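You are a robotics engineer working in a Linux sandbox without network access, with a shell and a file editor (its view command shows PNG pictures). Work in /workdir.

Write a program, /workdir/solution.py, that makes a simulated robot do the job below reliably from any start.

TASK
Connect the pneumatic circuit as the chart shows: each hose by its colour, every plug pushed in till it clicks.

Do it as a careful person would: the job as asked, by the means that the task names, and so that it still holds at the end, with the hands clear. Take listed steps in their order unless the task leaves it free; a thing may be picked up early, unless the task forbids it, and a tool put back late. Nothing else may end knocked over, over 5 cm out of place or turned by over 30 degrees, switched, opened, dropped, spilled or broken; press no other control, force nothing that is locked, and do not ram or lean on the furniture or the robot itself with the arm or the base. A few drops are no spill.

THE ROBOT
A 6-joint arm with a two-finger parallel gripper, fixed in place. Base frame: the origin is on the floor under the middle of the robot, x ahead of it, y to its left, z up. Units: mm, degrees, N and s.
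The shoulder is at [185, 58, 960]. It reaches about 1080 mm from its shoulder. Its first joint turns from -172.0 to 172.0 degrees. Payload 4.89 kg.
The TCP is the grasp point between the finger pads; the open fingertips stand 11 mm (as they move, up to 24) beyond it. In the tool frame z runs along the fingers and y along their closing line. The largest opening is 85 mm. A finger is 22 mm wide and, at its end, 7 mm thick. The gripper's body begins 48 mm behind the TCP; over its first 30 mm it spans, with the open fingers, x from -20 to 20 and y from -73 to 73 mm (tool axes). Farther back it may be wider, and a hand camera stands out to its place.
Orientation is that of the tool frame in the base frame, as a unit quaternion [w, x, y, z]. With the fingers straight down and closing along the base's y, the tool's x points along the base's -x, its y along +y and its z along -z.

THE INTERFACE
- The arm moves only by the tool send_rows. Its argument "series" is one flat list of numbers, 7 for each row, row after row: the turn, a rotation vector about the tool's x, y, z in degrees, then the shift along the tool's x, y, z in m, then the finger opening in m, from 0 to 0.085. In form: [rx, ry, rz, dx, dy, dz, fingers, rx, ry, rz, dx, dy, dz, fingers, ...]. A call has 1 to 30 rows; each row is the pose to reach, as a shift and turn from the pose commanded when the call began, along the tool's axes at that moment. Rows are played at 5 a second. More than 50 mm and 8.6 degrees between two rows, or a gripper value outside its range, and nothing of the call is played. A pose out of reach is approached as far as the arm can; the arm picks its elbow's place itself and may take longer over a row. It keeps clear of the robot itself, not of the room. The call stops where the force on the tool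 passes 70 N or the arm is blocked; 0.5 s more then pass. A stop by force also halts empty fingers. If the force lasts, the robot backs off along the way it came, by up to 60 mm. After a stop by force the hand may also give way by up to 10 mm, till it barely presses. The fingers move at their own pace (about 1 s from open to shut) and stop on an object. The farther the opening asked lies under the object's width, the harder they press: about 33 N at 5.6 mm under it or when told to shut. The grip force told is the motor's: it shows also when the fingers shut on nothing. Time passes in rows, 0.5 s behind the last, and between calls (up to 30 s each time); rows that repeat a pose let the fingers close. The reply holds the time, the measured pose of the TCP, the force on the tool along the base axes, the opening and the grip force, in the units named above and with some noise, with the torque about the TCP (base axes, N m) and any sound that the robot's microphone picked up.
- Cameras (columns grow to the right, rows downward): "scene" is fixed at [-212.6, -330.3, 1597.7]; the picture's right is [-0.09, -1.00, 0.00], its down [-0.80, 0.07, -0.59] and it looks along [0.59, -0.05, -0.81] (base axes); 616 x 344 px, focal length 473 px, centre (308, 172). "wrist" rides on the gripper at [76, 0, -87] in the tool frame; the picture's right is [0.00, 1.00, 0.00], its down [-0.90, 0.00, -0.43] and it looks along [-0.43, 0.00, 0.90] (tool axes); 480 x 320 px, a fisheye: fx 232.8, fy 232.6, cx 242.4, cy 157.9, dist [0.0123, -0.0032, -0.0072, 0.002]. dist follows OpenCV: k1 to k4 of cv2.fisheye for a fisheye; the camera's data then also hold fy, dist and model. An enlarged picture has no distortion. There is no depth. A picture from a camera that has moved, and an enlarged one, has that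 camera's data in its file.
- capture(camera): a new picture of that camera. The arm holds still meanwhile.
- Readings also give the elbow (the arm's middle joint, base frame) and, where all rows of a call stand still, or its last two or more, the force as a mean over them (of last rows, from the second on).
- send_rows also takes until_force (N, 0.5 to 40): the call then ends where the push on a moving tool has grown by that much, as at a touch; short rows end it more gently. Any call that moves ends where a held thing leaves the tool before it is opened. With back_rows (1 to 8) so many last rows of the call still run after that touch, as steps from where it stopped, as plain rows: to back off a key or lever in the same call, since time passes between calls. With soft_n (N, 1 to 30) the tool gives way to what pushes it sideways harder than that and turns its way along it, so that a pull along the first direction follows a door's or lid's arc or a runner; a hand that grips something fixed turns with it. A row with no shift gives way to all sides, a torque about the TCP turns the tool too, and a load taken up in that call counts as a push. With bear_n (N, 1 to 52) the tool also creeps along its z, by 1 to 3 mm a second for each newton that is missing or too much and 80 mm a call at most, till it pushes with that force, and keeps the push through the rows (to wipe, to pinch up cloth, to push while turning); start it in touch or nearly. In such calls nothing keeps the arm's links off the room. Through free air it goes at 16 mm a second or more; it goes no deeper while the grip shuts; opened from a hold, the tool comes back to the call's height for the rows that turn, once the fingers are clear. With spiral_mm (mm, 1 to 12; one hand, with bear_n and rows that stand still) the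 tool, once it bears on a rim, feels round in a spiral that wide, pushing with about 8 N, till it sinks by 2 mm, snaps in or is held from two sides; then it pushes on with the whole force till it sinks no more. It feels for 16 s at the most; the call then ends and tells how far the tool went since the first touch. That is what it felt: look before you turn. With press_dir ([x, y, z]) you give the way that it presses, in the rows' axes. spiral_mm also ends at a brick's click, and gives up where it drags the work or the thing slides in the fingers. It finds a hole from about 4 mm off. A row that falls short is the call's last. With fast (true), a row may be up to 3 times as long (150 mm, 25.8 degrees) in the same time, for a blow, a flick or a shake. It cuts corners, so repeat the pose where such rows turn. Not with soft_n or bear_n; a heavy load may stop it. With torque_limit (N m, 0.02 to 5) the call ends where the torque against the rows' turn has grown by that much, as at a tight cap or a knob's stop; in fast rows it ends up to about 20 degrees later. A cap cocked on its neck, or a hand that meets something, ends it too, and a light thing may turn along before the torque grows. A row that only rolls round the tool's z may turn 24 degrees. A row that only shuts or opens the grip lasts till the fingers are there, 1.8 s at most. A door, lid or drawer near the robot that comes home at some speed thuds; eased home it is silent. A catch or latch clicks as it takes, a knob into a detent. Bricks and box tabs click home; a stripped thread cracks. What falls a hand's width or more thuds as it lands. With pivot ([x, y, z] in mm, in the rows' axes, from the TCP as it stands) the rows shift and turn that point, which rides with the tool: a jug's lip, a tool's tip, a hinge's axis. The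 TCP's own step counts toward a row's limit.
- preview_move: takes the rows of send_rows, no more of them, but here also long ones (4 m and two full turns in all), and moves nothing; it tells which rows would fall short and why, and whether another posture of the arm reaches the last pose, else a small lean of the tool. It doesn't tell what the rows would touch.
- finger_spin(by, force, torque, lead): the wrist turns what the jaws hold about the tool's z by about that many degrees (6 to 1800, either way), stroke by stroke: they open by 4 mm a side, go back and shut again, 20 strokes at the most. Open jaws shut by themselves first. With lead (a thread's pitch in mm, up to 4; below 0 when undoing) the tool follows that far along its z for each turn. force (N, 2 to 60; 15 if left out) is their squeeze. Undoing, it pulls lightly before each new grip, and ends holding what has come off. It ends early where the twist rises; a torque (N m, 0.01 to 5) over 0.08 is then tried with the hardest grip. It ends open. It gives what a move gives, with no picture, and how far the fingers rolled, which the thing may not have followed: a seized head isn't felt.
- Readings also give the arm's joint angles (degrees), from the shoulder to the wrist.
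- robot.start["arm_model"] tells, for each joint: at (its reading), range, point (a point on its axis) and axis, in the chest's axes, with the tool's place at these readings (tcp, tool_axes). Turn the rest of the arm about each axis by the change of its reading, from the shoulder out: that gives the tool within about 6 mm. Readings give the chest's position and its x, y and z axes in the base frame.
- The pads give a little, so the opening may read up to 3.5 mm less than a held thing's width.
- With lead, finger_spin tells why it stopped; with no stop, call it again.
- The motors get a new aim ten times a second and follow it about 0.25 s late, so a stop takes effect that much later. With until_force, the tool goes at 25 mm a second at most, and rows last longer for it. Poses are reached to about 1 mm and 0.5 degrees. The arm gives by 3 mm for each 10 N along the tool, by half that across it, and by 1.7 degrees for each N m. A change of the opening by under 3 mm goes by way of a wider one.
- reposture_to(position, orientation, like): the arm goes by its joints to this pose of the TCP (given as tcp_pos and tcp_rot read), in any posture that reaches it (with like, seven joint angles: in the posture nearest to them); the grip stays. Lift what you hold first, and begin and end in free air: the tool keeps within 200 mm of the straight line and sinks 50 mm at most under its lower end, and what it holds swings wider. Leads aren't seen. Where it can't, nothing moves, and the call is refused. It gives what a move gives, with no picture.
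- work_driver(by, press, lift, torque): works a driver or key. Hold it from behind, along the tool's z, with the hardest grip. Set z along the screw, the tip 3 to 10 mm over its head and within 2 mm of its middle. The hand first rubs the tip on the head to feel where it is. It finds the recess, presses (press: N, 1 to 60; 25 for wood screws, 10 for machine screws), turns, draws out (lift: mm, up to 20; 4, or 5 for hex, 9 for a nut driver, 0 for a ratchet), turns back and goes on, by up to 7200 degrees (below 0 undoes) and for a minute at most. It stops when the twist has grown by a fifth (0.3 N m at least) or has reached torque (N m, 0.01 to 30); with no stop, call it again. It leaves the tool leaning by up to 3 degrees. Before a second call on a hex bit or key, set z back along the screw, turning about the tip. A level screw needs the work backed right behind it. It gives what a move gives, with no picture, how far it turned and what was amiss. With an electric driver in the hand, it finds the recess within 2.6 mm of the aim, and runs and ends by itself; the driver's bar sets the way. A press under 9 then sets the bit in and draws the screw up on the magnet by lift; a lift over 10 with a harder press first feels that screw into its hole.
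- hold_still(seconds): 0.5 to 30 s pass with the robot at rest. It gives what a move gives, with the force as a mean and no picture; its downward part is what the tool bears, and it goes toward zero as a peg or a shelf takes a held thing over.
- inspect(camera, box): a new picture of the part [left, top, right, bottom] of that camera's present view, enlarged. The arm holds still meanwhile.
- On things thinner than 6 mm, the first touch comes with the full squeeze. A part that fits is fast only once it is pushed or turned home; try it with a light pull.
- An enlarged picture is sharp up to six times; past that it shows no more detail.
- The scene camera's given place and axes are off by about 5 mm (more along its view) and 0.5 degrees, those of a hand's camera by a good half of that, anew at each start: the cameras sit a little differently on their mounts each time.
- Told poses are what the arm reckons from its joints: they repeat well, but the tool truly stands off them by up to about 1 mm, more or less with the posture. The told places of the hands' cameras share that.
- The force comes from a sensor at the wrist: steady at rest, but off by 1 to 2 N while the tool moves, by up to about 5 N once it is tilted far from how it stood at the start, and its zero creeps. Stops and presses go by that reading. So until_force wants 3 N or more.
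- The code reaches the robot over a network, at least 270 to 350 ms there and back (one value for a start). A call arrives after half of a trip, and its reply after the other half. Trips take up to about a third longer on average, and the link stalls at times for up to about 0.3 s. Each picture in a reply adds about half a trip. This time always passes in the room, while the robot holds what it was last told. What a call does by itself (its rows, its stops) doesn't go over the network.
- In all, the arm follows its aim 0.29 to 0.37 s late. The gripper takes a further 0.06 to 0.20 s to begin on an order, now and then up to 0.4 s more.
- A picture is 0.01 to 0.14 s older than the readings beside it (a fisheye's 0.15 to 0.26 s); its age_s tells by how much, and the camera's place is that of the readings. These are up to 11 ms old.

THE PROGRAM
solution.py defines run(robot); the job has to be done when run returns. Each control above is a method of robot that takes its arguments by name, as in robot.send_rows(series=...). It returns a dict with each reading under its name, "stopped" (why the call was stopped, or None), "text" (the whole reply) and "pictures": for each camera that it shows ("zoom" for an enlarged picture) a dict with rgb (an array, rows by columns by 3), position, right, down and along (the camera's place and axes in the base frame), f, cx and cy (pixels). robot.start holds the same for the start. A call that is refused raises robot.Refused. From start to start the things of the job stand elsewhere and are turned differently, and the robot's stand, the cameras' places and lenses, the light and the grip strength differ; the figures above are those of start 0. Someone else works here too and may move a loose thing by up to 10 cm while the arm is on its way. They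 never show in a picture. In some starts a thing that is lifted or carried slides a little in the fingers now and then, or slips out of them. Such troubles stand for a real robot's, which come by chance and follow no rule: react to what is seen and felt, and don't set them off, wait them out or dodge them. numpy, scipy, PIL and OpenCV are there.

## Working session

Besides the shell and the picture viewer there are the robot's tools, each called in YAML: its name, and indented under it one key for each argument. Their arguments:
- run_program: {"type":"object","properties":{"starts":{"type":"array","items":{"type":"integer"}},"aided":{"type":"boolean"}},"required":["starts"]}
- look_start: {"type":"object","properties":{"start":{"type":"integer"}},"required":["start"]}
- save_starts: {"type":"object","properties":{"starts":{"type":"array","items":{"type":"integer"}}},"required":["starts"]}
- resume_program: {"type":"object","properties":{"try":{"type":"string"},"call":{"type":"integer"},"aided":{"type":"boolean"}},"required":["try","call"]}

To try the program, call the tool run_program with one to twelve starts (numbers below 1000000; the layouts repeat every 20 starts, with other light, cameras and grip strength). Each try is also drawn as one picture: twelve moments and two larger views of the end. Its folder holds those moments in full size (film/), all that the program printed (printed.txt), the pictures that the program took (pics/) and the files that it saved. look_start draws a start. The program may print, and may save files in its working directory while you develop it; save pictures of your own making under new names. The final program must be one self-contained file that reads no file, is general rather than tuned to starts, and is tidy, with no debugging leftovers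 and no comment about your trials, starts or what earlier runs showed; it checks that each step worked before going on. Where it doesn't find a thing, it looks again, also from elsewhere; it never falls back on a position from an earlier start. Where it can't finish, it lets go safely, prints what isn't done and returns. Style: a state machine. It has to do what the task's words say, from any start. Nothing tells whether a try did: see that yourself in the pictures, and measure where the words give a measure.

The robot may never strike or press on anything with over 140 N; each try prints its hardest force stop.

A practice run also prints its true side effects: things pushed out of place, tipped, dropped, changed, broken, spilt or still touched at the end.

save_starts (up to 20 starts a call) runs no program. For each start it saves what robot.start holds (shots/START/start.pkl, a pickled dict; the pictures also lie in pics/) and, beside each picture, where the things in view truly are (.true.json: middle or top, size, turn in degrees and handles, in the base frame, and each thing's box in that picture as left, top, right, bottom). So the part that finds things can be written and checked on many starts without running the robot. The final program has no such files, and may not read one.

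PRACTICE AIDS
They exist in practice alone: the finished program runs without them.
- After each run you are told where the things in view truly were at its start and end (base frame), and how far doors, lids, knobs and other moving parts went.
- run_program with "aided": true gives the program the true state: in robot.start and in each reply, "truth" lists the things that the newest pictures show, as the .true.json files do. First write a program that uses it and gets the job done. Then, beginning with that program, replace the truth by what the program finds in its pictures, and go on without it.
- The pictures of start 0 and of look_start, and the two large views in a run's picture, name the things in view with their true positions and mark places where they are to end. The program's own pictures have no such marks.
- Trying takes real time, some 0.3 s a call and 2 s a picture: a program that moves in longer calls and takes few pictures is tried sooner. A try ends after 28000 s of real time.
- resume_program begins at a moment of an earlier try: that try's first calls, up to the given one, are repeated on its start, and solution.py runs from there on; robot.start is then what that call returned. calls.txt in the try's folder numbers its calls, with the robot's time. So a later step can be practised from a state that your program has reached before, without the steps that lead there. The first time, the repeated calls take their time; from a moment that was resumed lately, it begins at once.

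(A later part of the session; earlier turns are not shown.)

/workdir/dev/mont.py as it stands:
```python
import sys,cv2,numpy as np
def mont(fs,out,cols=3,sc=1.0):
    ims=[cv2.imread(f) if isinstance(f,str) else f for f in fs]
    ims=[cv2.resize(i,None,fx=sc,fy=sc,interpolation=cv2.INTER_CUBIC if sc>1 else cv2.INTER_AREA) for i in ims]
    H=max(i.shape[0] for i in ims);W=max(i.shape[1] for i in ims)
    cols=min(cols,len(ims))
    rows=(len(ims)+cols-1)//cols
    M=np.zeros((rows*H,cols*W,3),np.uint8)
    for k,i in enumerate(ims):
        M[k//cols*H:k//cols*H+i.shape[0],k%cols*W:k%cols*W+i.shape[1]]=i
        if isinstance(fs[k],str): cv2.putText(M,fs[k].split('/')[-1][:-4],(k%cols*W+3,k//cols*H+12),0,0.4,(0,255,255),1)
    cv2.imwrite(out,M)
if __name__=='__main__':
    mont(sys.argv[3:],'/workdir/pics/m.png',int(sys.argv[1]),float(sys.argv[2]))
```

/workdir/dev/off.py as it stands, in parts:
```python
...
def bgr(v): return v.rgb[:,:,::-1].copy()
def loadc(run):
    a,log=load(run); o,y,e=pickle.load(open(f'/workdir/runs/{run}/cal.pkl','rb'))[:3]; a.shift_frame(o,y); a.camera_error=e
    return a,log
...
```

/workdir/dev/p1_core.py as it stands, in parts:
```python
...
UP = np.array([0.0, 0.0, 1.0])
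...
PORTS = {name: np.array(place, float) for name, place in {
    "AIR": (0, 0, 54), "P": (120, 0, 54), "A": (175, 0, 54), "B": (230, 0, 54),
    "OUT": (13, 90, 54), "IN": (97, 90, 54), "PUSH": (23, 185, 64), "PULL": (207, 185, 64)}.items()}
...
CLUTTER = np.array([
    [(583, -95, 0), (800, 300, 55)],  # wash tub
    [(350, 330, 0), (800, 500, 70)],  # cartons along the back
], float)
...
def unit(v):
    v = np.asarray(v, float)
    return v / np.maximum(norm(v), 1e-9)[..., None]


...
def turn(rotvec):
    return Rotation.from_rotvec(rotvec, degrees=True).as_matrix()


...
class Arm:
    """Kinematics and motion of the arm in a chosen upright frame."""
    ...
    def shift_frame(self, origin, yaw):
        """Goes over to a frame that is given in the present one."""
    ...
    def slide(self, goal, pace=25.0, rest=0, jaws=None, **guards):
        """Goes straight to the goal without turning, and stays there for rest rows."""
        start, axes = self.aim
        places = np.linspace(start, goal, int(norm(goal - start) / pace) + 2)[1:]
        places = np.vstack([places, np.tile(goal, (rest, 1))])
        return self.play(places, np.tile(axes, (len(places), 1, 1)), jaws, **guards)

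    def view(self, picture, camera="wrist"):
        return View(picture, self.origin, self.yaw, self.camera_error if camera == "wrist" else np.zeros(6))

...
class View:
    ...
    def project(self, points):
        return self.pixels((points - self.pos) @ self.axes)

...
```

```bash
cd /workdir/runs; awk '$1>=214 && $1<=240' 010_start3/log.txt | cut -c1-60 | paste - - ; echo; awk '$1>=335 && $1<=372' 010_start3/log.txt | cut -c1-60 | paste - -; grep -h closed 010_start*/log.txt | awk '{printf "%s/%s ",$3,$4}'
```

```text
214 probe 2.50 0 4.63 -0.23	215   push 5.13 [-1.2 -1.5  3.8] None
216   push 5.63 [-1.2 -1.6  6.2] None	217   push 8.13 [-1.6 -0.3  5.7] None
218   push 9.13 [-1.1 -1.5 10.1] None	219   push 9.83 [-1.5 -2.  13.3] None
220   push 10.43 [-1.8 -2.9 14.3] None	221   push 11.63 [-0.9 -3.1 16.6] None
222   push 12.83 [-2.  -2.8 19.6] None	225 probe -2.50 0 4.63 -0.06
226   push 6.43 [-1.4 -1.3 -0.2] None	227   push 7.93 [-1.4 -1.1  1.5] None
228   push 8.33 [-1.3 -1.4  7.3] None	229   push 8.53 [-1.1 -1.7 10. ] None
230   push 8.63 [-2.5 -3.7 15.1] None	231   push 8.93 [-2.4 -4.5 18.9] None
232   push 10.33 [-2.1 -5.8 20.1] None	235 probe 5 0 4.73 0.03
236   push 6.83 [-1.3 -1.  -0.2] None	237   push 8.73 [-1.3 -0.8 -0.2] None
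238   push 10.53 [-1.9  0.   0.7] None	239   push 11.53 [-1.4 -0.6  2.5] None
240   push 12.33 [-1.5 -1.   6.6] None	

338 probe 0 0 3.12 8.04	339   push 3.52 [ 0.  -2.6 13. ] None
340   push 3.72 [ 1.2 -2.2 15.6] None	341   push 5.82 [ 0.9 -1.3 15.7] None
342   push 10.72 [1.6 1.6 8.7] None	343   push 11.62 [ 1.3  1.4 11.6] None
344   push 12.82 [-0.7  1.3 12.8] None	345   push 12.92 [ 1.8 -0.3 18.3] None
346   push 13.02 [-0.2  0.9 23.2] None	349 probe 2.50 0 5.52 0.22
350   push 7.32 [-0.1 -0.6  1.3] None	351   push 8.32 [-1.1  0.2  3.6] None
352   push 9.82 [-2.3  1.2  5.4] None	353   push 11.02 [-1.9  0.7  8.8] None
354   push 11.82 [-0.4  0.9 11.2] None	355   push 12.92 [-1.5  1.9 13.5] None
356   push 13.02 [-1.9  0.4 18.6] None	357   push 13.12 [-2.2 -1.2 23.9] None
360 probe -2.50 0 5.62 0.25	361   push 6.42 [ 0.1 -1.4  4.1] None
362   push 6.72 [ 0.3 -1.   8.1] None	363   push 7.02 [ 0.8 -0.7 12.6] None
364   push 7.32 [ 0.5 -1.  15.1] None	365   push 9.82 [ 1.4  0.2 15.3] None
366   push 11.92 [ 0.9 -0.9 15.7] None	367   push 13.02 [-0.9 -0.4 16.8] None
368   push 13.12 [ 0.5 -4.2 22.9] None	371 probe 5 0 5.32 0.04
372   push 7.32 [ 0.3 -0.7  0. ] None	
14.10/32.80 14.10/32.60 14.10/32.70 14.10/32.80 13.70/32.70 14.10/33.10 14.10/32.80 14.10/33.00 14.00/32.70 14.00/32.80 14.00/32.40 14.00/32.60 14.00/32.30 14.00/32.40 13.70/33.20 14.00/21.90 13.60/22.00 14.00/21.90 14.00/22.10 13.60/21.50 14.00/21.20 13.60/22.20 14.10/33.60 13.60/33.90 14.10/33.30 14.10/34.20 14.10/33.50 14.10/33.70 13.60/33.50 14.10/34.10 13.60/33.50 
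```

```bash
cd /workdir/dev; python3 - <<'E'
exec(open('off.py').read())
a,lg=loadc('010_start3')
open('e9.py','w').write('''
def run(robot):
    arm=Arm(robot); arm.shift_frame(np.array(%r),%r); arm.jaws=0
    def say(t): print(t,arm.pos.round(1),arm.force.round(1),arm.opening,arm.reply['grip_force'],arm.reply.get('heard'))
    def pic():
        e=robot.inspect(camera='wrist',box=[182,127,302,247]); print([((turn(-arm.yaw*UP)@(t['centre']-arm.origin)).round().tolist(),t['tilt']) for t in e['truth'] if t['name']=='blue hose plug'])
    arm.slide(arm.aim[0]+3.5*UP,rest=2); say('unload'); arm.aim=arm.pos,arm.axes; pic()
    arm.slide(arm.aim[0],jaws=19); pic()
    away=unit(arm.axes[:,2]*[1,1,0]); corner=arm.pos+arm.axes@[11,0,24]; print(corner)
    goal=PORTS['A']+(21-5+14.5)*UP+0.7*away
    arm.slide(arm.aim[0]+goal-corner,pace=5,rest=1); say('up'); pic()
    arm.slide(arm.aim[0],jaws=0,rest=2); say('closed'); pic()
    for k in range(12):
        arm.slide(arm.aim[0]-2*UP,pace=1.1,rest=2); say('push')
        if arm.force[2]>26: break
    pic()
'''%(a.origin.tolist(),float(a.yaw)))
print('arm_model' in lg[205][2])
# cartons from the scene picture of start 9
a,lg=loadc('010_start9'); v=a.view(a.robot.start['pictures']['scene'],'scene'); im=bgr(v)
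for lo,hi in CLUTTER:
    C=np.array(list(itertools.product(*zip(lo,hi))))
    for i in range(8):
        for j in (1,2,4):
            if not i&j: cv2.line(im,*[tuple(v.project(C[k]).round().astype(int)) for k in (i,i|j)],(0,255,0),1)
mont([im[:,280:]],'../pics/m.png',1,2)
E
cat p1_core.py e9.py > ../solution.py; sed -n 206p ../runs/010_start3/calls.txt
```

```text
False
206 385.5 s send_rows
```

resume_program:
  try: "010_start3"
  call: 206
  aided: true

```text
start 3: the program ran to its end; ended at 413 s after 19 calls; force stops 0; side effects: pn blue hose b is still touched; pn blue hose is still touched; picture: runs/012_start3/film.png
truly, at the start (base frame, mm): red hose middle [343.0, -612.0, 743.0]; red hose plug middle [262.0, -541.0, 747.0], turned -117.0 degrees; red hose plug middle [238.0, -587.0, 747.0], turned -118.0 degrees; blue hose middle [850.0, -106.0, 743.0]; blue hose plug middle [798.0, -12.0, 747.0], turned -137.0 degrees; blue hose plug middle [760.0, -48.0, 747.0], turned -137.0 degrees; black hose middle [360.0, -503.0, 743.0]; black hose plug middle [335.0, -399.0, 747.0], turned -152.0 degrees; black hose plug middle [289.0, -423.0, 747.0], turned -152.0 degrees; orange hose middle [824.0, -188.0, 743.0]; orange hose plug middle [732.0, -132.0, 747.0], turned -107.0 degrees; orange hose plug middle [717.0, -182.0, 747.0], turned -107.0 degrees; yellow cloth middle [136.0, -691.0, 757.0], its own corners [[260.0, -675.0, 745.0], [140.0, -555.0, 745.0], [15.0, -693.0, 745.0], [152.0, -810.0, 745.0]], 45% lying open; grey wash tub middle [200.0, -752.0, 762.0], turned -135.0 degrees; lens cleaner bottle middle [-28.0, -757.0, 784.0], turned -135.0 degrees
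truly, at the end (base frame, mm): red hose middle [342.0, -612.0, 743.0]; red hose plug middle [262.0, -541.0, 747.0], turned -117.0 degrees; red hose plug middle [238.0, -587.0, 747.0], turned -118.0 degrees; blue hose middle [508.0, -419.0, 800.0]; blue hose plug middle [421.0, -530.0, 749.0], turned 154.0 degrees; blue hose plug middle [487.0, -317.0, 806.0], turned -146.0 degrees; black hose middle [790.0, -313.0, 781.0]; black hose plug middle [741.0, -189.0, 747.0], turned -144.0 degrees; black hose plug middle [727.0, -342.0, 817.0], turned -74.0 degrees; orange hose middle [560.0, -394.0, 828.0]; orange hose plug middle [450.0, -357.0, 806.0], turned -163.0 degrees; circuit chart middle [845.0, -498.0, 873.0], turned -135.0 degrees
unload [169.7 -19.4  83.9] [-1.2 -0.6  0.5] 14.0 21.4 None
[([372.0, 103.0, 9.0], 80), ([175.0, -1.0, 71.0], 6)]
[([372.0, 103.0, 9.0], 80), ([175.0, -1.0, 71.0], 6)]
[172.02709724 -10.4843576   59.20455997]
up [172.8  -7.9 109.1] [-1.5 -1.1 -1.2] 18.8 0.1 None
[([372.0, 103.0, 9.0], 80), ([175.0, -1.0, 71.0], 6)]
closed [172.7  -8.  109. ] [-1.5 -1.3 -1. ] 8.0 21.7 None
[([372.0, 103.0, 9.0], 80), ([175.0, -1.0, 71.0], 6)]
push [172.7  -8.1 108.9] [-1.5 -1.8  3.7] 8.0 21.7 None
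push [172.7  -8.3 108.6] [-1.5 -2.1  8.8] 8.0 21.8 None
push [172.5  -8.4 108.2] [-1.4 -1.7 11.5] 8.0 21.7 None
push [172.3  -8.7 106.7] [-1.5 -1.8 14. ] 8.0 21.8 None
push [172.4  -8.2 104.5] [-1.3 -1.5 13.6] 8.0 22.0 None
push [172.5  -8.4 102.7] [-1.9 -1.  13. ] 8.4 21.6 snap
push [172.5  -8.1 101.7] [-1.2 -0.5 15.7] 8.4 21.8 None
push [172.9  -8.1 101.3] [-2.7  0.5 18.6] 8.4 21.9 None
push [172.6  -8.  101.1] [-1.4  2.  22.9] 8.4 21.8 None
push [172.7  -7.9 100.9] [-1.1  2.3 27.7] 8.4 21.9 None
[([372.0, 103.0, 9.0], 80), ([175.0, -1.0, 66.0], 7)]
```

View /workdir/pics/m.png

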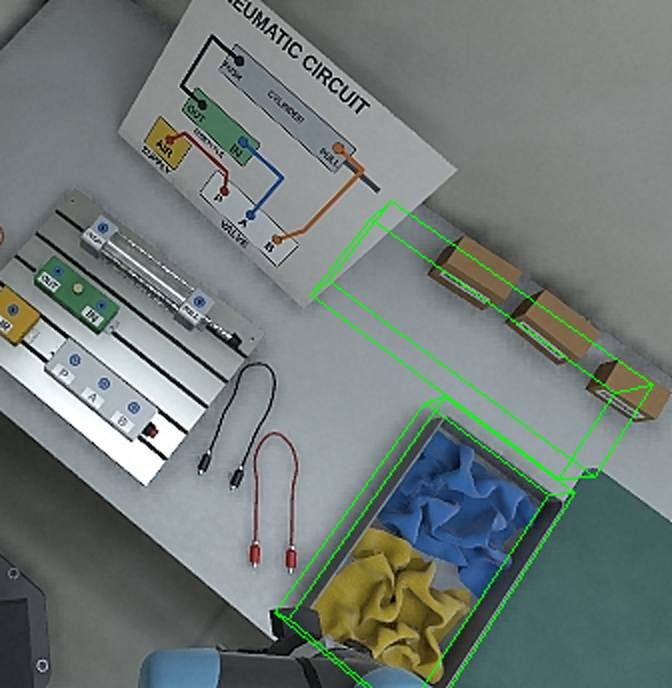

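```bash
cd /workdir/dev; ls -la; cat build.sh; wc -l p*.py hooks.py off.py; cat p1_core.py
```

```text
total 240
drwxr-xr-x 2 agent agent  4096 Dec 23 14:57 .
drwxr-xr-x 7 agent agent  4096 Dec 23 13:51 ..
-rw-r--r-- 1 agent agent  2579 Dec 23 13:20 base.py
-rw-r--r-- 1 agent agent   120 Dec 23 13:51 build.sh
-rw-r--r-- 1 agent agent   422 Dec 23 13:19 cal18.pkl
-rw-r--r-- 1 agent agent   282 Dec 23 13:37 cal_12.pkl
-rw-r--r-- 1 agent agent   282 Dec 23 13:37 cal_16.pkl
-rw-r--r-- 1 agent agent   282 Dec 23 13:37 cal_3.pkl
-rw-r--r-- 1 agent agent   282 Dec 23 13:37 cal_5.pkl
-rw-r--r-- 1 agent agent   282 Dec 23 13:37 cal_6.pkl
-rw-r--r-- 1 agent agent  1013 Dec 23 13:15 e1.py
-rw-r--r-- 1 agent agent   879 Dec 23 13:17 e2.py
-rw-r--r-- 1 agent agent  1716 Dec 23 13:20 e3.py
-rw-r--r-- 1 agent agent   785 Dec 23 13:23 e4.py
-rw-r--r-- 1 agent agent   807 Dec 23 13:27 e5.py
-rw-r--r-- 1 agent agent  1382 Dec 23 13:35 e6.py
-rw-r--r-- 1 agent agent  2027 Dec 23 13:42 e7.py
-rw-r--r-- 1 agent agent  4417 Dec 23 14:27 e8.py
-rw-r--r-- 1 agent agent  1012 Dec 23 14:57 e9.py
-rw-r--r-- 1 agent agent  1812 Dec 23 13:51 hooks.py
-rw-r--r-- 1 agent agent   759 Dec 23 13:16 mont.py
-rw-r--r-- 1 agent agent  1640 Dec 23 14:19 off.py
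-rw-r--r-- 1 agent agent 22210 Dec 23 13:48 p1_core.py
-rw-r--r-- 1 agent agent 10174 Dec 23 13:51 p2_sight.py
-rw-r--r-- 1 agent agent  6312 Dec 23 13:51 p3_room.py
-rw-r--r-- 1 agent agent  8778 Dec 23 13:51 p4_plan.py
-rw-r--r-- 1 agent agent  8866 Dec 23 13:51 p5_job.py
-rw-r--r-- 1 agent agent   913 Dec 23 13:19 t1.py
-rw-r--r-- 1 agent agent  1253 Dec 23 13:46 t10.py
-rw-r--r-- 1 agent agent   962 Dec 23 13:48 t11.py
-rw-r--r-- 1 agent agent   609 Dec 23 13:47 t12.py
-rw-r--r-- 1 agent agent  1207 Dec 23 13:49 t13.py
-rw-r--r-- 1 agent agent  1428 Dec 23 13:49 t14.py
-rw-r--r-- 1 agent agent   987 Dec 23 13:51 t15.py
-rw-r--r-- 1 agent agent   773 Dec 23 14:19 t16.py
-rw-r--r-- 1 agent agent  1359 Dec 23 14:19 t17.py
-rw-r--r-- 1 agent agent  1031 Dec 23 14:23 t18.py
-rw-r--r-- 1 agent agent  1286 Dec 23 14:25 t19.py
-rw-r--r-- 1 agent agent   921 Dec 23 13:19 t2.py
-rw-r--r-- 1 agent agent   680 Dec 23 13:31 t3.py
-rw-r--r-- 1 agent agent   876 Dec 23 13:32 t4.py
-rw-r--r-- 1 agent agent  1663 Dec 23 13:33 t5.py
-rw-r--r-- 1 agent agent   771 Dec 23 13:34 t6.py
-rw-r--r-- 1 agent agent   723 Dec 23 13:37 t7.py
-rw-r--r-- 1 agent agent   640 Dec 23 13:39 t8.py
-rw-r--r-- 1 agent agent   539 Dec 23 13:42 t9.py
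-rw-r--r-- 1 agent agent  2011 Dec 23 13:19 vis0.py
cd /workdir/dev; cat p[0-9]_*.py hooks.py > ../solution.py; python3 -m py_compile ../solution.py; rm -rf ../__pycache__
  488 p1_core.py
  206 p2_sight.py
  117 p3_room.py
  165 p4_plan.py
  192 p5_job.py
   36 hooks.py
   25 off.py
 1229 total
"""Connects the hoses of a pneumatic training board as its chart shows.

Lengths are in mm, angles in degrees. Once the board is found, all places are in the board's
frame: origin on the table under the AIR port, x along the valve, y toward the chart, z up.
"""
import itertools
from dataclasses import dataclass

import cv2
import numpy as np
from scipy.ndimage import map_coordinates
from scipy.optimize import least_squares
from scipy.spatial import cKDTree
from scipy.spatial.transform import Rotation

UP = np.array([0.0, 0.0, 1.0])
FRONT = -90.0  # heading from the board toward the table's front edge

# The training board and its bench.
PORTS = {name: np.array(place, float) for name, place in {
    "AIR": (0, 0, 54), "P": (120, 0, 54), "A": (175, 0, 54), "B": (230, 0, 54),
    "OUT": (13, 90, 54), "IN": (97, 90, 54), "PUSH": (23, 185, 64), "PULL": (207, 185, 64)}.items()}
PORT_PLACES = np.array(list(PORTS.values()))
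RING_RADIUS = 8.45
BOXES = np.array([
    [(-65, -75, 0), (315, 225, 20)],  # plate
    [(-34, -37, 20), (37, 23, 54)],  # supply
    [(91, -37, 20), (259, 23, 54)],  # valve
    [(259, -19, 25), (284, 5, 49)],  # valve button
    [(-9, 58, 20), (119, 106, 54)],  # throttle
    [(46, 77, 54), (64, 95, 72)],  # throttle knob
    [(5, 150, 20), (225, 200, 64)],  # cylinder
    [(225, 164, 30), (302, 186, 52)],  # piston rod
], float)
CLUTTER = np.array([
    [(583, -95, 0), (800, 300, 55)],  # wash tub
    [(350, 330, 0), (800, 500, 70)],  # cartons along the back
], float)
TABLE_LEFT, TABLE_RIGHT, TABLE_FRONT, TABLE_BACK = -320.0, 585.0, -130.0, 450.0
WALL = -340.0

# The chart leans back behind the board and shows it at about full size; its frame lies in its lower edge.
CHART_PLACE = np.array([100.0, 350.0, 120.0])
CHART_SLOPE = np.array([0.0, 0.5, 0.866])
CHART_DOTS = np.array([(x - 125, 0, 0) + (0.9 * y + 62.5) * CHART_SLOPE for x, y, _ in PORT_PLACES])
CHART_BOX = np.array([(-210, 0, 0), (210, 193, 265)], float)

# Hoses and plugs; places along a plug are counted from the middle of its body toward its tip.
HOSE_LENGTH = 340.0
PLUG_RADIUS, PLUG_FACE, PLUG_TIP, PLUG_TAIL = 7.0, 11.0, 21.0, -21.0

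TRAVEL_HEIGHT = 200.0
HUB = np.array([130.0, 40.0, 240.0])  # free air over the board
CAMERA = np.array([76.0, 0.0, -87.0])  # in the tool frame
CLEAR_SIGHT = np.array([-0.139, 0.0, 0.990])  # middle of the view that the fingers leave free


class Setback(Exception):
    """A step did not work; the state machine recovers and looks again."""


# ---------------------------------------------------------------- geometry

def norm(v):
    return np.linalg.norm(v, axis=-1)


def unit(v):
    v = np.asarray(v, float)
    return v / np.maximum(norm(v), 1e-9)[..., None]


def level(heading):
    """The horizontal unit vector of a heading."""
    a = np.radians(heading)
    return np.stack([np.cos(a), np.sin(a), np.zeros_like(a)], -1)


def heading_of(v):
    return np.degrees(np.arctan2(v[..., 1], v[..., 0]))


def wrap(angle):
    return (angle + 180.0) % 360.0 - 180.0


def turn(rotvec):
    return Rotation.from_rotvec(rotvec, degrees=True).as_matrix()


def angle_between(a, b):
    return np.degrees(np.arccos(np.clip((unit(a) * unit(b)).sum(-1), -1, 1)))


def ramp(x, zero, one):
    return np.clip((x - zero) / (one - zero), 0.0, 1.0)


def attitude(heading, pitch=0.0, roll=0.0):
    """Tool axes: fingers down, camera toward the heading, then fingers swung toward it by pitch."""
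    heading, pitch, roll = np.broadcast_arrays(heading, pitch, roll)
    swing = turn(np.stack([roll, -pitch, 0 * roll], -1))
    return turn(heading[..., None] * UP) @ swing @ np.diag([1.0, -1.0, -1.0])


def attitude_angles(axes):
    """The inverse of attitude."""
    swing = unit(np.cross(-UP, axes[:, 2])) * angle_between(-UP, axes[:, 2])
    heading = heading_of(turn(-swing) @ axes[:, 0])
    local = turn(-heading * UP) @ swing
    return np.array([heading, -local[1], local[0]])


def viewpoint(target, eye, heading):
    """The tool pose that has its camera at the eye and the target clear of the fingers."""
    sight = unit(np.subtract(target, eye))
    axes = attitude(heading)
    now = axes @ CLEAR_SIGHT
    axes = turn(unit(np.cross(now, sight)) * angle_between(now, sight)) @ axes
    return eye - axes @ CAMERA, axes


def box_distance(points, low, high):
    beyond = np.maximum(low - points, points - high)
    return norm(np.maximum(beyond, 0)) + np.minimum(beyond.max(-1), 0)


def ground_height(points):
    """Height of the table or the part of the board under each point."""
    xy = np.asarray(points)[..., None, :2]
    over = ((xy >= BOXES[:, 0, :2]) & (xy <= BOXES[:, 1, :2])).all(-1)
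    return (over * BOXES[:, 1, 2]).max(-1)


def free_run(origin, directions):
    """How far rays go before they meet the board or the table."""
    d = np.where(np.abs(directions) < 1e-9, 1e-9, directions)
    run = np.where(d[..., 2] < 0, -origin[2] / d[..., 2], 1e5)
    for low, high in BOXES:
        a, b = (low - origin) / d, (high - origin) / d
        near, far = np.minimum(a, b).max(-1), np.maximum(a, b).min(-1)
        run = np.where((near < far) & (near > 0), np.minimum(run, near), run)
    return run


# ---------------------------------------------------------------- arm

class Arm:
    """Kinematics and motion of the arm in a chosen upright frame."""

    def __init__(self, robot):
        self.robot = robot
        self.origin, self.yaw = np.zeros(3), 0.0
        self.camera_error = np.zeros(6)
        model = robot.start["arm_model"]
        points, sideways = np.array(model["point"]), np.array(model["axis"][1])
        flat = points - np.outer(points @ sideways, sideways)
        self.shoulder = points[0] + robot.start["chest position"]
        self.upper, self.fore = norm(flat[3] - flat[1]), norm(flat[4] - flat[3])
        self.offsets = (points - points[0]) @ sideways
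        self.neck, self.reach = np.abs(model["axis"][5:] @ (model["tcp"] - points[5]))
        self.limits = np.delete(np.array(model["range"]), 2, 0)
        self.jaws = 85.0
        self.note(robot.start)
        self.aim = self.pos, self.axes

    def note(self, reply):
        self.reply = reply
        w, x, y, z = reply["tcp_rot"]
        back = turn(-self.yaw * UP)
        self.pos = back @ (reply["tcp_pos"] - self.origin)
        self.axes = back @ Rotation.from_quat([x, y, z, w]).as_matrix()
        self.force = back @ reply.get("mean force", reply["wrist_force"])
        self.opening = reply["opening"]

    def shift_frame(self, origin, yaw):
        """Goes over to a frame that is given in the present one."""
        back = turn(-yaw * UP)
        self.origin = self.origin + turn(self.yaw * UP) @ origin
        self.yaw += yaw
        self.shoulder = back @ (self.shoulder - origin)
        self.aim = back @ (self.aim[0] - origin), back @ self.aim[1]
        self.note(self.reply)

    def solve(self, pos, axes):
        """Joint angles (NaN out of reach) and the links as (start, end, radius), for many poses."""
        z = axes[..., 2]
        wrist = pos - self.reach * z
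        out = wrist - self.shoulder
        with np.errstate(invalid="ignore"):
            bearing = heading_of(out) - np.degrees(np.arcsin(self.offsets[6] / norm(out[..., :2])))
            ahead, side = level(bearing), level(bearing + 90)
            neck = unit(np.cross(z, side))
            knee = wrist - self.neck * neck
            far, high = ((knee - self.shoulder) * ahead).sum(-1), (knee - self.shoulder)[..., 2]
            bend = np.arccos((far ** 2 + high ** 2 - self.upper ** 2 - self.fore ** 2)
                             / (2 * self.upper * self.fore))
        lean = np.arctan2(far, high) - np.arctan2(self.fore * np.sin(bend), self.upper + self.fore * np.cos(bend))
        nod = lean + bend + np.arctan2(neck[..., 2], (neck * ahead).sum(-1))
        roll = np.arctan2(-(axes[..., 1] * neck).sum(-1), -(axes[..., 0] * neck).sum(-1))
        joints = np.stack([wrap(bearing + self.yaw), *np.degrees([lean, bend, nod]),
                           angle_between(z, side), -np.degrees(roll)], -1)
        top = self.shoulder + self.upper * (np.sin(lean)[..., None] * ahead + np.cos(lean)[..., None] * UP)
        cuff = knee + (self.offsets[4] - self.offsets[6]) * side
        links = {
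            "wrist 3": (wrist + 100 * z, wrist - 20 * z, 43),
            "wrist 2": (wrist, knee - 20 * neck, 43),
            "wrist 1": (knee, cuff - 20 * side, 43),
            "forearm": (cuff, top + self.offsets[3] * side, 45),
            "upper arm": (self.shoulder + self.offsets[1] * side, top + self.offsets[1] * side, 60),
        }
        return joints, links

    def ease(self, pos, axes):
        """How far poses are from the joints' stops and from folding onto the arm; under 0 is too near."""
        joints, links = self.solve(pos, axes)
        spare = np.minimum(joints - self.limits[:, 0], self.limits[:, 1] - joints).min(-1) - 3
        spare = np.minimum(spare, joints[..., 2] - 15)
        upper = np.linspace(*links["upper arm"][:2], 8, axis=-2)
        for name in ("wrist 3", "wrist 2"):
            balls = np.linspace(*links[name][:2], 3, axis=-2)
            gap = norm(balls[..., None, :] - upper[..., None, :, :]).min((-1, -2))
            spare = np.minimum(spare, (gap - 135) / 3)
        return np.nan_to_num(spare, nan=-100.0)

    def angles(self, pos, axes):
        """Heading, pitch and roll of a pose, the heading unwound as the last joint has it."""
        angles = attitude_angles(axes)
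        joints, _ = self.solve(pos, axes)
        wound = np.nan_to_num(joints[0] - self.yaw - joints[5] + 180)
        angles[0] = wound + wrap(angles[0] - wound)
        return angles

    def route(self, poses, pace=44.0, blend=2):
        """Rows from the present aim through the poses; blend rows are averaged to soften the corners."""
        knots = [np.r_[pos, self.angles(pos, axes)] for pos, axes in [self.aim, *poses]]
        rows = [knots[0]] * (blend - 1)
        for a, b in zip(knots, knots[1:]):
            swing = abs(b[3] - a[3]) * 0.25 + norm(b[3:] - a[3:])
            count = int(max(norm(b[:3] - a[:3]) / pace, swing / 8.0)) + 1
            rows += list(np.linspace(a, b, count + 1)[1:])
        rows = np.array(rows + [knots[-1]] * (blend - 1))
        rows = np.lib.stride_tricks.sliding_window_view(rows, blend, axis=0).mean(-1)
        return rows[:, :3], attitude(*rows[:, 3:].T)

    def play(self, places, attitudes, jaws=None, **guards):
        """Sends rows. Returns whether a guard ended them early; any other stop is a setback."""
        self.jaws = self.jaws if jaws is None else jaws
        for first in range(0, len(places), 30):
            pos, axes = places[first:first + 30], attitudes[first:first + 30]
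            start, frame = self.aim
            rows = np.column_stack([Rotation.from_matrix(frame.T @ axes).as_rotvec(degrees=True),
                                    (pos - start) @ frame / 1000, np.full(len(pos), self.jaws / 1000)])
            self.note(self.robot.send_rows(series=rows.ravel().tolist(), **guards))
            self.aim = pos[-1], axes[-1]
            short = "approached as far as" in self.reply["text"]
            if self.reply["stopped"] or short:
                self.aim = self.pos, self.axes
                if short or not guards:
                    raise Setback(f"a move ended early ({self.reply['stopped'] or 'out of reach'})")
                return True
        return False

    def slide(self, goal, pace=25.0, rest=0, jaws=None, **guards):
        """Goes straight to the goal without turning, and stays there for rest rows."""
        start, axes = self.aim
        places = np.linspace(start, goal, int(norm(goal - start) / pace) + 2)[1:]
        places = np.vstack([places, np.tile(goal, (rest, 1))])
        return self.play(places, np.tile(axes, (len(places), 1, 1)), jaws, **guards)

    def view(self, picture, camera="wrist"):
        return View(picture, self.origin, self.yaw, self.camera_error if camera == "wrist" else np.zeros(6))

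    def capture(self, camera="wrist"):
        return self.view(self.robot.capture(camera=camera)["pictures"][camera], camera)

    def enlarge(self, camera, pixel, half):
        height, width = self.robot.start["pictures"][camera]["rgb"].shape[:2]
        half = min(half, height / 2 - 1)
        x, y = np.clip(pixel, half, [width - half, height - half])
        box = [int(round(v)) for v in (x - half, y - half, x + half, y + half)]
        return self.view(self.robot.inspect(camera=camera, box=box)["pictures"]["zoom"], camera)

    def zoom(self, target, radius):
        """An enlarged wrist picture of what lies within the radius of the target."""
        lens = self.view(self.robot.start["pictures"]["wrist"])
        local = self.axes.T @ (target - self.pos) - CAMERA
        pixel = lens.pixels(np.array([[0, 1, 0], [-0.903, 0, -0.429], [-0.429, 0, 0.903]]) @ local)
        return self.enlarge("wrist", pixel, max(36.0, lens.focal[0] * np.arctan(radius / norm(local))))


# ---------------------------------------------------------------- pictures

COLOURS = ("orange", "black", "blue", "red")
HUES = {"red": (-4, 17), "orange": (23.5, 10.5), "yellow": (47, 13), "green": (130, 25), "blue": (215, 25)}


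class View:
    """A picture with its camera, in the arm's present frame."""

    def __init__(self, picture, origin, yaw, error):
        back = turn(-yaw * UP)
        left, _, right = np.linalg.svd(np.column_stack([picture[k] for k in ("right", "down", "along")]))
        axes = back @ left @ right
        self.pos = back @ (picture["position"] - origin) + axes @ error[:3]
        self.axes = axes @ turn(error[3:])
        self.focal = np.array([picture["f"], picture.get("fy", picture["f"])])
        self.centre = np.array([picture["cx"], picture["cy"]]) - 0.5
        self.bulge = picture.get("dist")
        self.rgb = picture["rgb"]
        self.maps = {}

    def bent(self, angle):
        return 1 + sum(k * angle ** (2 * n + 2) for n, k in enumerate(self.bulge))

    def pixels(self, local):
        if self.bulge is None:
            return local[..., :2] / np.maximum(local[..., 2:], 1e-3) * self.focal + self.centre
        off = norm(local[..., :2]) + 1e-9
        angle = np.arctan2(off, local[..., 2])
        return local[..., :2] * (angle * self.bent(angle) / off)[..., None] * self.focal + self.centre

    def project(self, points):
        return self.pixels((points - self.pos) @ self.axes)

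    def rays(self, pixels):
        xy = (np.asarray(pixels, float) - self.centre) / self.focal
        if self.bulge is not None:
            off = norm(xy) + 1e-9
            angle = off / self.bent(off / self.bent(off))
            xy = xy * (np.tan(angle) / off)[..., None]
        return unit(np.concatenate([xy, np.ones_like(xy[..., :1])], -1)) @ self.axes.T

    def on_level(self, pixels, height):
        rays = self.rays(pixels)
        return self.pos + rays * ((height - self.pos[2]) / rays[..., 2])[..., None]

    def scale(self, point):
        """Pixels per mm at a point."""
        offset = point - self.pos
        return self.focal[0] / (offset @ self.axes[:, 2] if self.bulge is None else norm(offset))

    def contains(self, pixels, border=2):
        return ((pixels >= border) & (pixels < np.array(self.rgb.shape[1::-1]) - border)).all(-1)

    def balanced(self):
        """The picture, smoothed, with its grey surfaces made neutral and of brightness 1."""
        if "balanced" not in self.maps:
            image = cv2.GaussianBlur(self.rgb.astype(np.float32), (0, 0), 0.7)
            some = image[::4, ::4].reshape(-1, 3)
            top = some.max(1)
            grey = some[(np.ptp(some, axis=1) < 0.36 * top) & (top > 0.4 * np.percentile(top, 85)) & (top < 245)]
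            self.maps["balanced"] = image / (np.median(grey, 0) if len(grey) > 50 else 128.0)
        return self.maps["balanced"]

    def tint(self, colour):
        """The saturation of each pixel that has the colour's hue."""
        if colour not in self.maps:
            hue, saturation, value = cv2.split(cv2.cvtColor(self.balanced(), cv2.COLOR_RGB2HSV))
            middle, spread = HUES[colour]
            near = ramp(np.abs(wrap(hue - middle)), spread + 1.5, spread - 1.5)
            self.maps[colour] = near * saturation * value / (value + 0.08)
        return self.maps[colour]

    def blackness(self, scale):
        """0 to 1: dark patches up to a plug's width and dark lines of a hose's, their highlights aside."""
        value = self.balanced().max(-1) + 0.02
        found = np.zeros_like(value)
        for highlight, width, grey, black in ((6, 30, 0.56, 0.38), (1.5, 9, 0.75, 0.52)):
            matt = cv2.morphologyEx(value, cv2.MORPH_OPEN, disc(highlight * scale))
            around = cv2.morphologyEx(matt, cv2.MORPH_CLOSE, np.ones_like(disc(width * scale)))
            found = np.maximum(found, ramp(matt / around, grey, black) * ramp(matt, grey + 0.05, black + 0.05))
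        return found * ramp(np.max([self.tint(colour) for colour in HUES], 0), 0.45, 0.3)

    def likeness(self, colour, scale):
        """0 to 1: how much each pixel looks like a hose, a plug or a dot of the colour."""
        return self.blackness(scale) if colour == "black" else ramp(self.tint(colour), 0.15, 0.5)

    def colours(self, pixels):
        return np.stack([sample(plane, pixels) for plane in np.moveaxis(self.balanced(), -1, 0)], -1)


def disc(diameter):
    size = int(diameter) // 2 * 2 + 1
    return cv2.getStructuringElement(cv2.MORPH_ELLIPSE, (size, size))


def sample(image, pixels):
    return map_coordinates(image, [pixels[..., 1], pixels[..., 0]], order=1, mode="nearest")


def blobs(mask, least=1, most=np.inf):
    """Middles and areas of a mask's patches, the largest first."""
    _, _, stats, middles = cv2.connectedComponentsWithStats(mask.astype(np.uint8))
    areas = stats[1:, cv2.CC_STAT_AREA]
    keep = [k for k in np.argsort(-areas) if least <= areas[k] <= most]
    return middles[1:][keep], areas[keep]


def find_rings(view):
    """Pixels of the middles of all whole blue rings."""
    outlines, nesting = cv2.findContours((view.tint("blue") > 0.25).astype(np.uint8),
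                                         cv2.RETR_CCOMP, cv2.CHAIN_APPROX_NONE)
    found = []
    for k, outline in enumerate(outlines):
        if nesting[0, k, 3] < 0 and len(outline) > 14:
            middle, (a, b), _ = cv2.fitEllipse(outline)
            if min(a, b) > 0.4 * max(a, b) and abs(cv2.contourArea(outline) / (np.pi * a * b / 4) - 1) < 0.08:
                found.append((-a * b, *middle))
    return np.array(sorted(found)[:20]).reshape(-1, 3)[:, 1:]


def placed(model, pose):
    """Model points moved by a pose (x, y, z, yaw)."""
    return model @ turn(pose[3] * UP).T + pose[:3]


def match_pattern(view, pixels, model, heights, slack):
    """The upright pose that puts most model points on marks in the picture, and their count."""
    best = (0.0, 0, None)
    if len(pixels) < 4:
        return None, 0
    shape = model[:, 0] + 1j * model[:, 1]
    first, second = np.triu_indices(len(model), 1)
    sides = shape[second] - shape[first]
    for height in heights:
        spots = view.on_level(pixels[None], height + model[:, 2:])
        spots = spots[..., 0] + 1j * spots[..., 1]
        seen = spots[second][:, None, :] - spots[first][:, :, None]
        fits = (np.abs(np.abs(seen) - np.abs(sides)[:, None, None]) < slack / 2) & (np.abs(seen) > 150)
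        pair, a, b = np.nonzero(fits)
        if len(pair) == 0:
            continue
        spin = np.exp(1j * np.angle(seen[pair, a, b] / sides[pair]))
        shift = spots[first[pair], a] - spin * shape[first[pair]]
        miss = np.abs((shift[:, None] + spin[:, None] * shape)[..., None] - spots).min(-1)
        score = np.maximum(0, 1 - (miss / slack) ** 2).sum(1)
        k = score.argmax()
        if score[k] > best[0]:
            pose = np.array([shift[k].real, shift[k].imag, height, np.degrees(np.angle(spin[k]))])
            best = (score[k], int((miss[k] < slack).sum()), pose)
    return best[2], best[1]


def board_pose(view):
    """The pose of the board if the picture shows the pattern of its ports."""
    heights = np.arange(view.pos[2] - 1400, view.pos[2] - 150, 8.0)
    pose, count = match_pattern(view, find_rings(view), PORT_PLACES, heights, 7.0)
    if count < 6:
        return None
    beside_air = placed(PORTS["AIR"] + 18 * level(np.array([0.0, 90.0, 180.0])), pose)
    return pose if sample(view.tint("yellow"), view.project(beside_air)).mean() > 0.2 else None


def board_hints(view):
    """Pixels and sizes of green patches with a yellow one beside them, as throttle and supply are."""
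    greens, green_areas = blobs(view.tint("green") > 0.3, 20)
    yellows, yellow_areas = blobs(view.tint("yellow") > 0.45, 12)
    hints = []
    for green, area in zip(greens[:6], green_areas):
        if ((norm(yellows - green) < 3.5 * np.sqrt(area)) & (yellow_areas < 4 * area)).any():
            hints.append((green, 3.5 * np.sqrt(area)))
    return hints


def fit_board(views):
    """The board's pose and the camera's mounting error that best explain the rings in the views."""
    sightings = []
    for view in views:
        rings = find_rings(view)
        pose, count = match_pattern(view, rings, PORT_PLACES, np.arange(-48.0, 49, 6), 6.0)
        if count >= 4:
            ports = placed(PORT_PLACES, pose)
            gaps = norm(view.project(ports)[:, None] - rings) / view.scale(ports)[:, None]
            whole = gaps.min(1) < 5
            sightings.append((view, PORT_PLACES[whole], rings[gaps.argmin(1)[whole]]))
    if not sightings:
        raise Setback("the board's ports are not in view")

    def misfit(x):
        parts = [view.pixels(((placed(ports, x[:4]) - view.pos) @ view.axes - x[4:7]) @ turn(x[7:])) - rings
                 for view, ports, rings in sightings]
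        return np.r_[np.concatenate(parts).ravel(), 0.1 * x[4:7], x[7:]]

    fit = least_squares(misfit, np.zeros(10), loss="soft_l1", f_scale=0.5)
    if np.median(np.abs(fit.fun)) > 1.0:
        raise Setback("the ports in view do not fit the board")
    return fit.x[:4], fit.x[4:], len(sightings)
```

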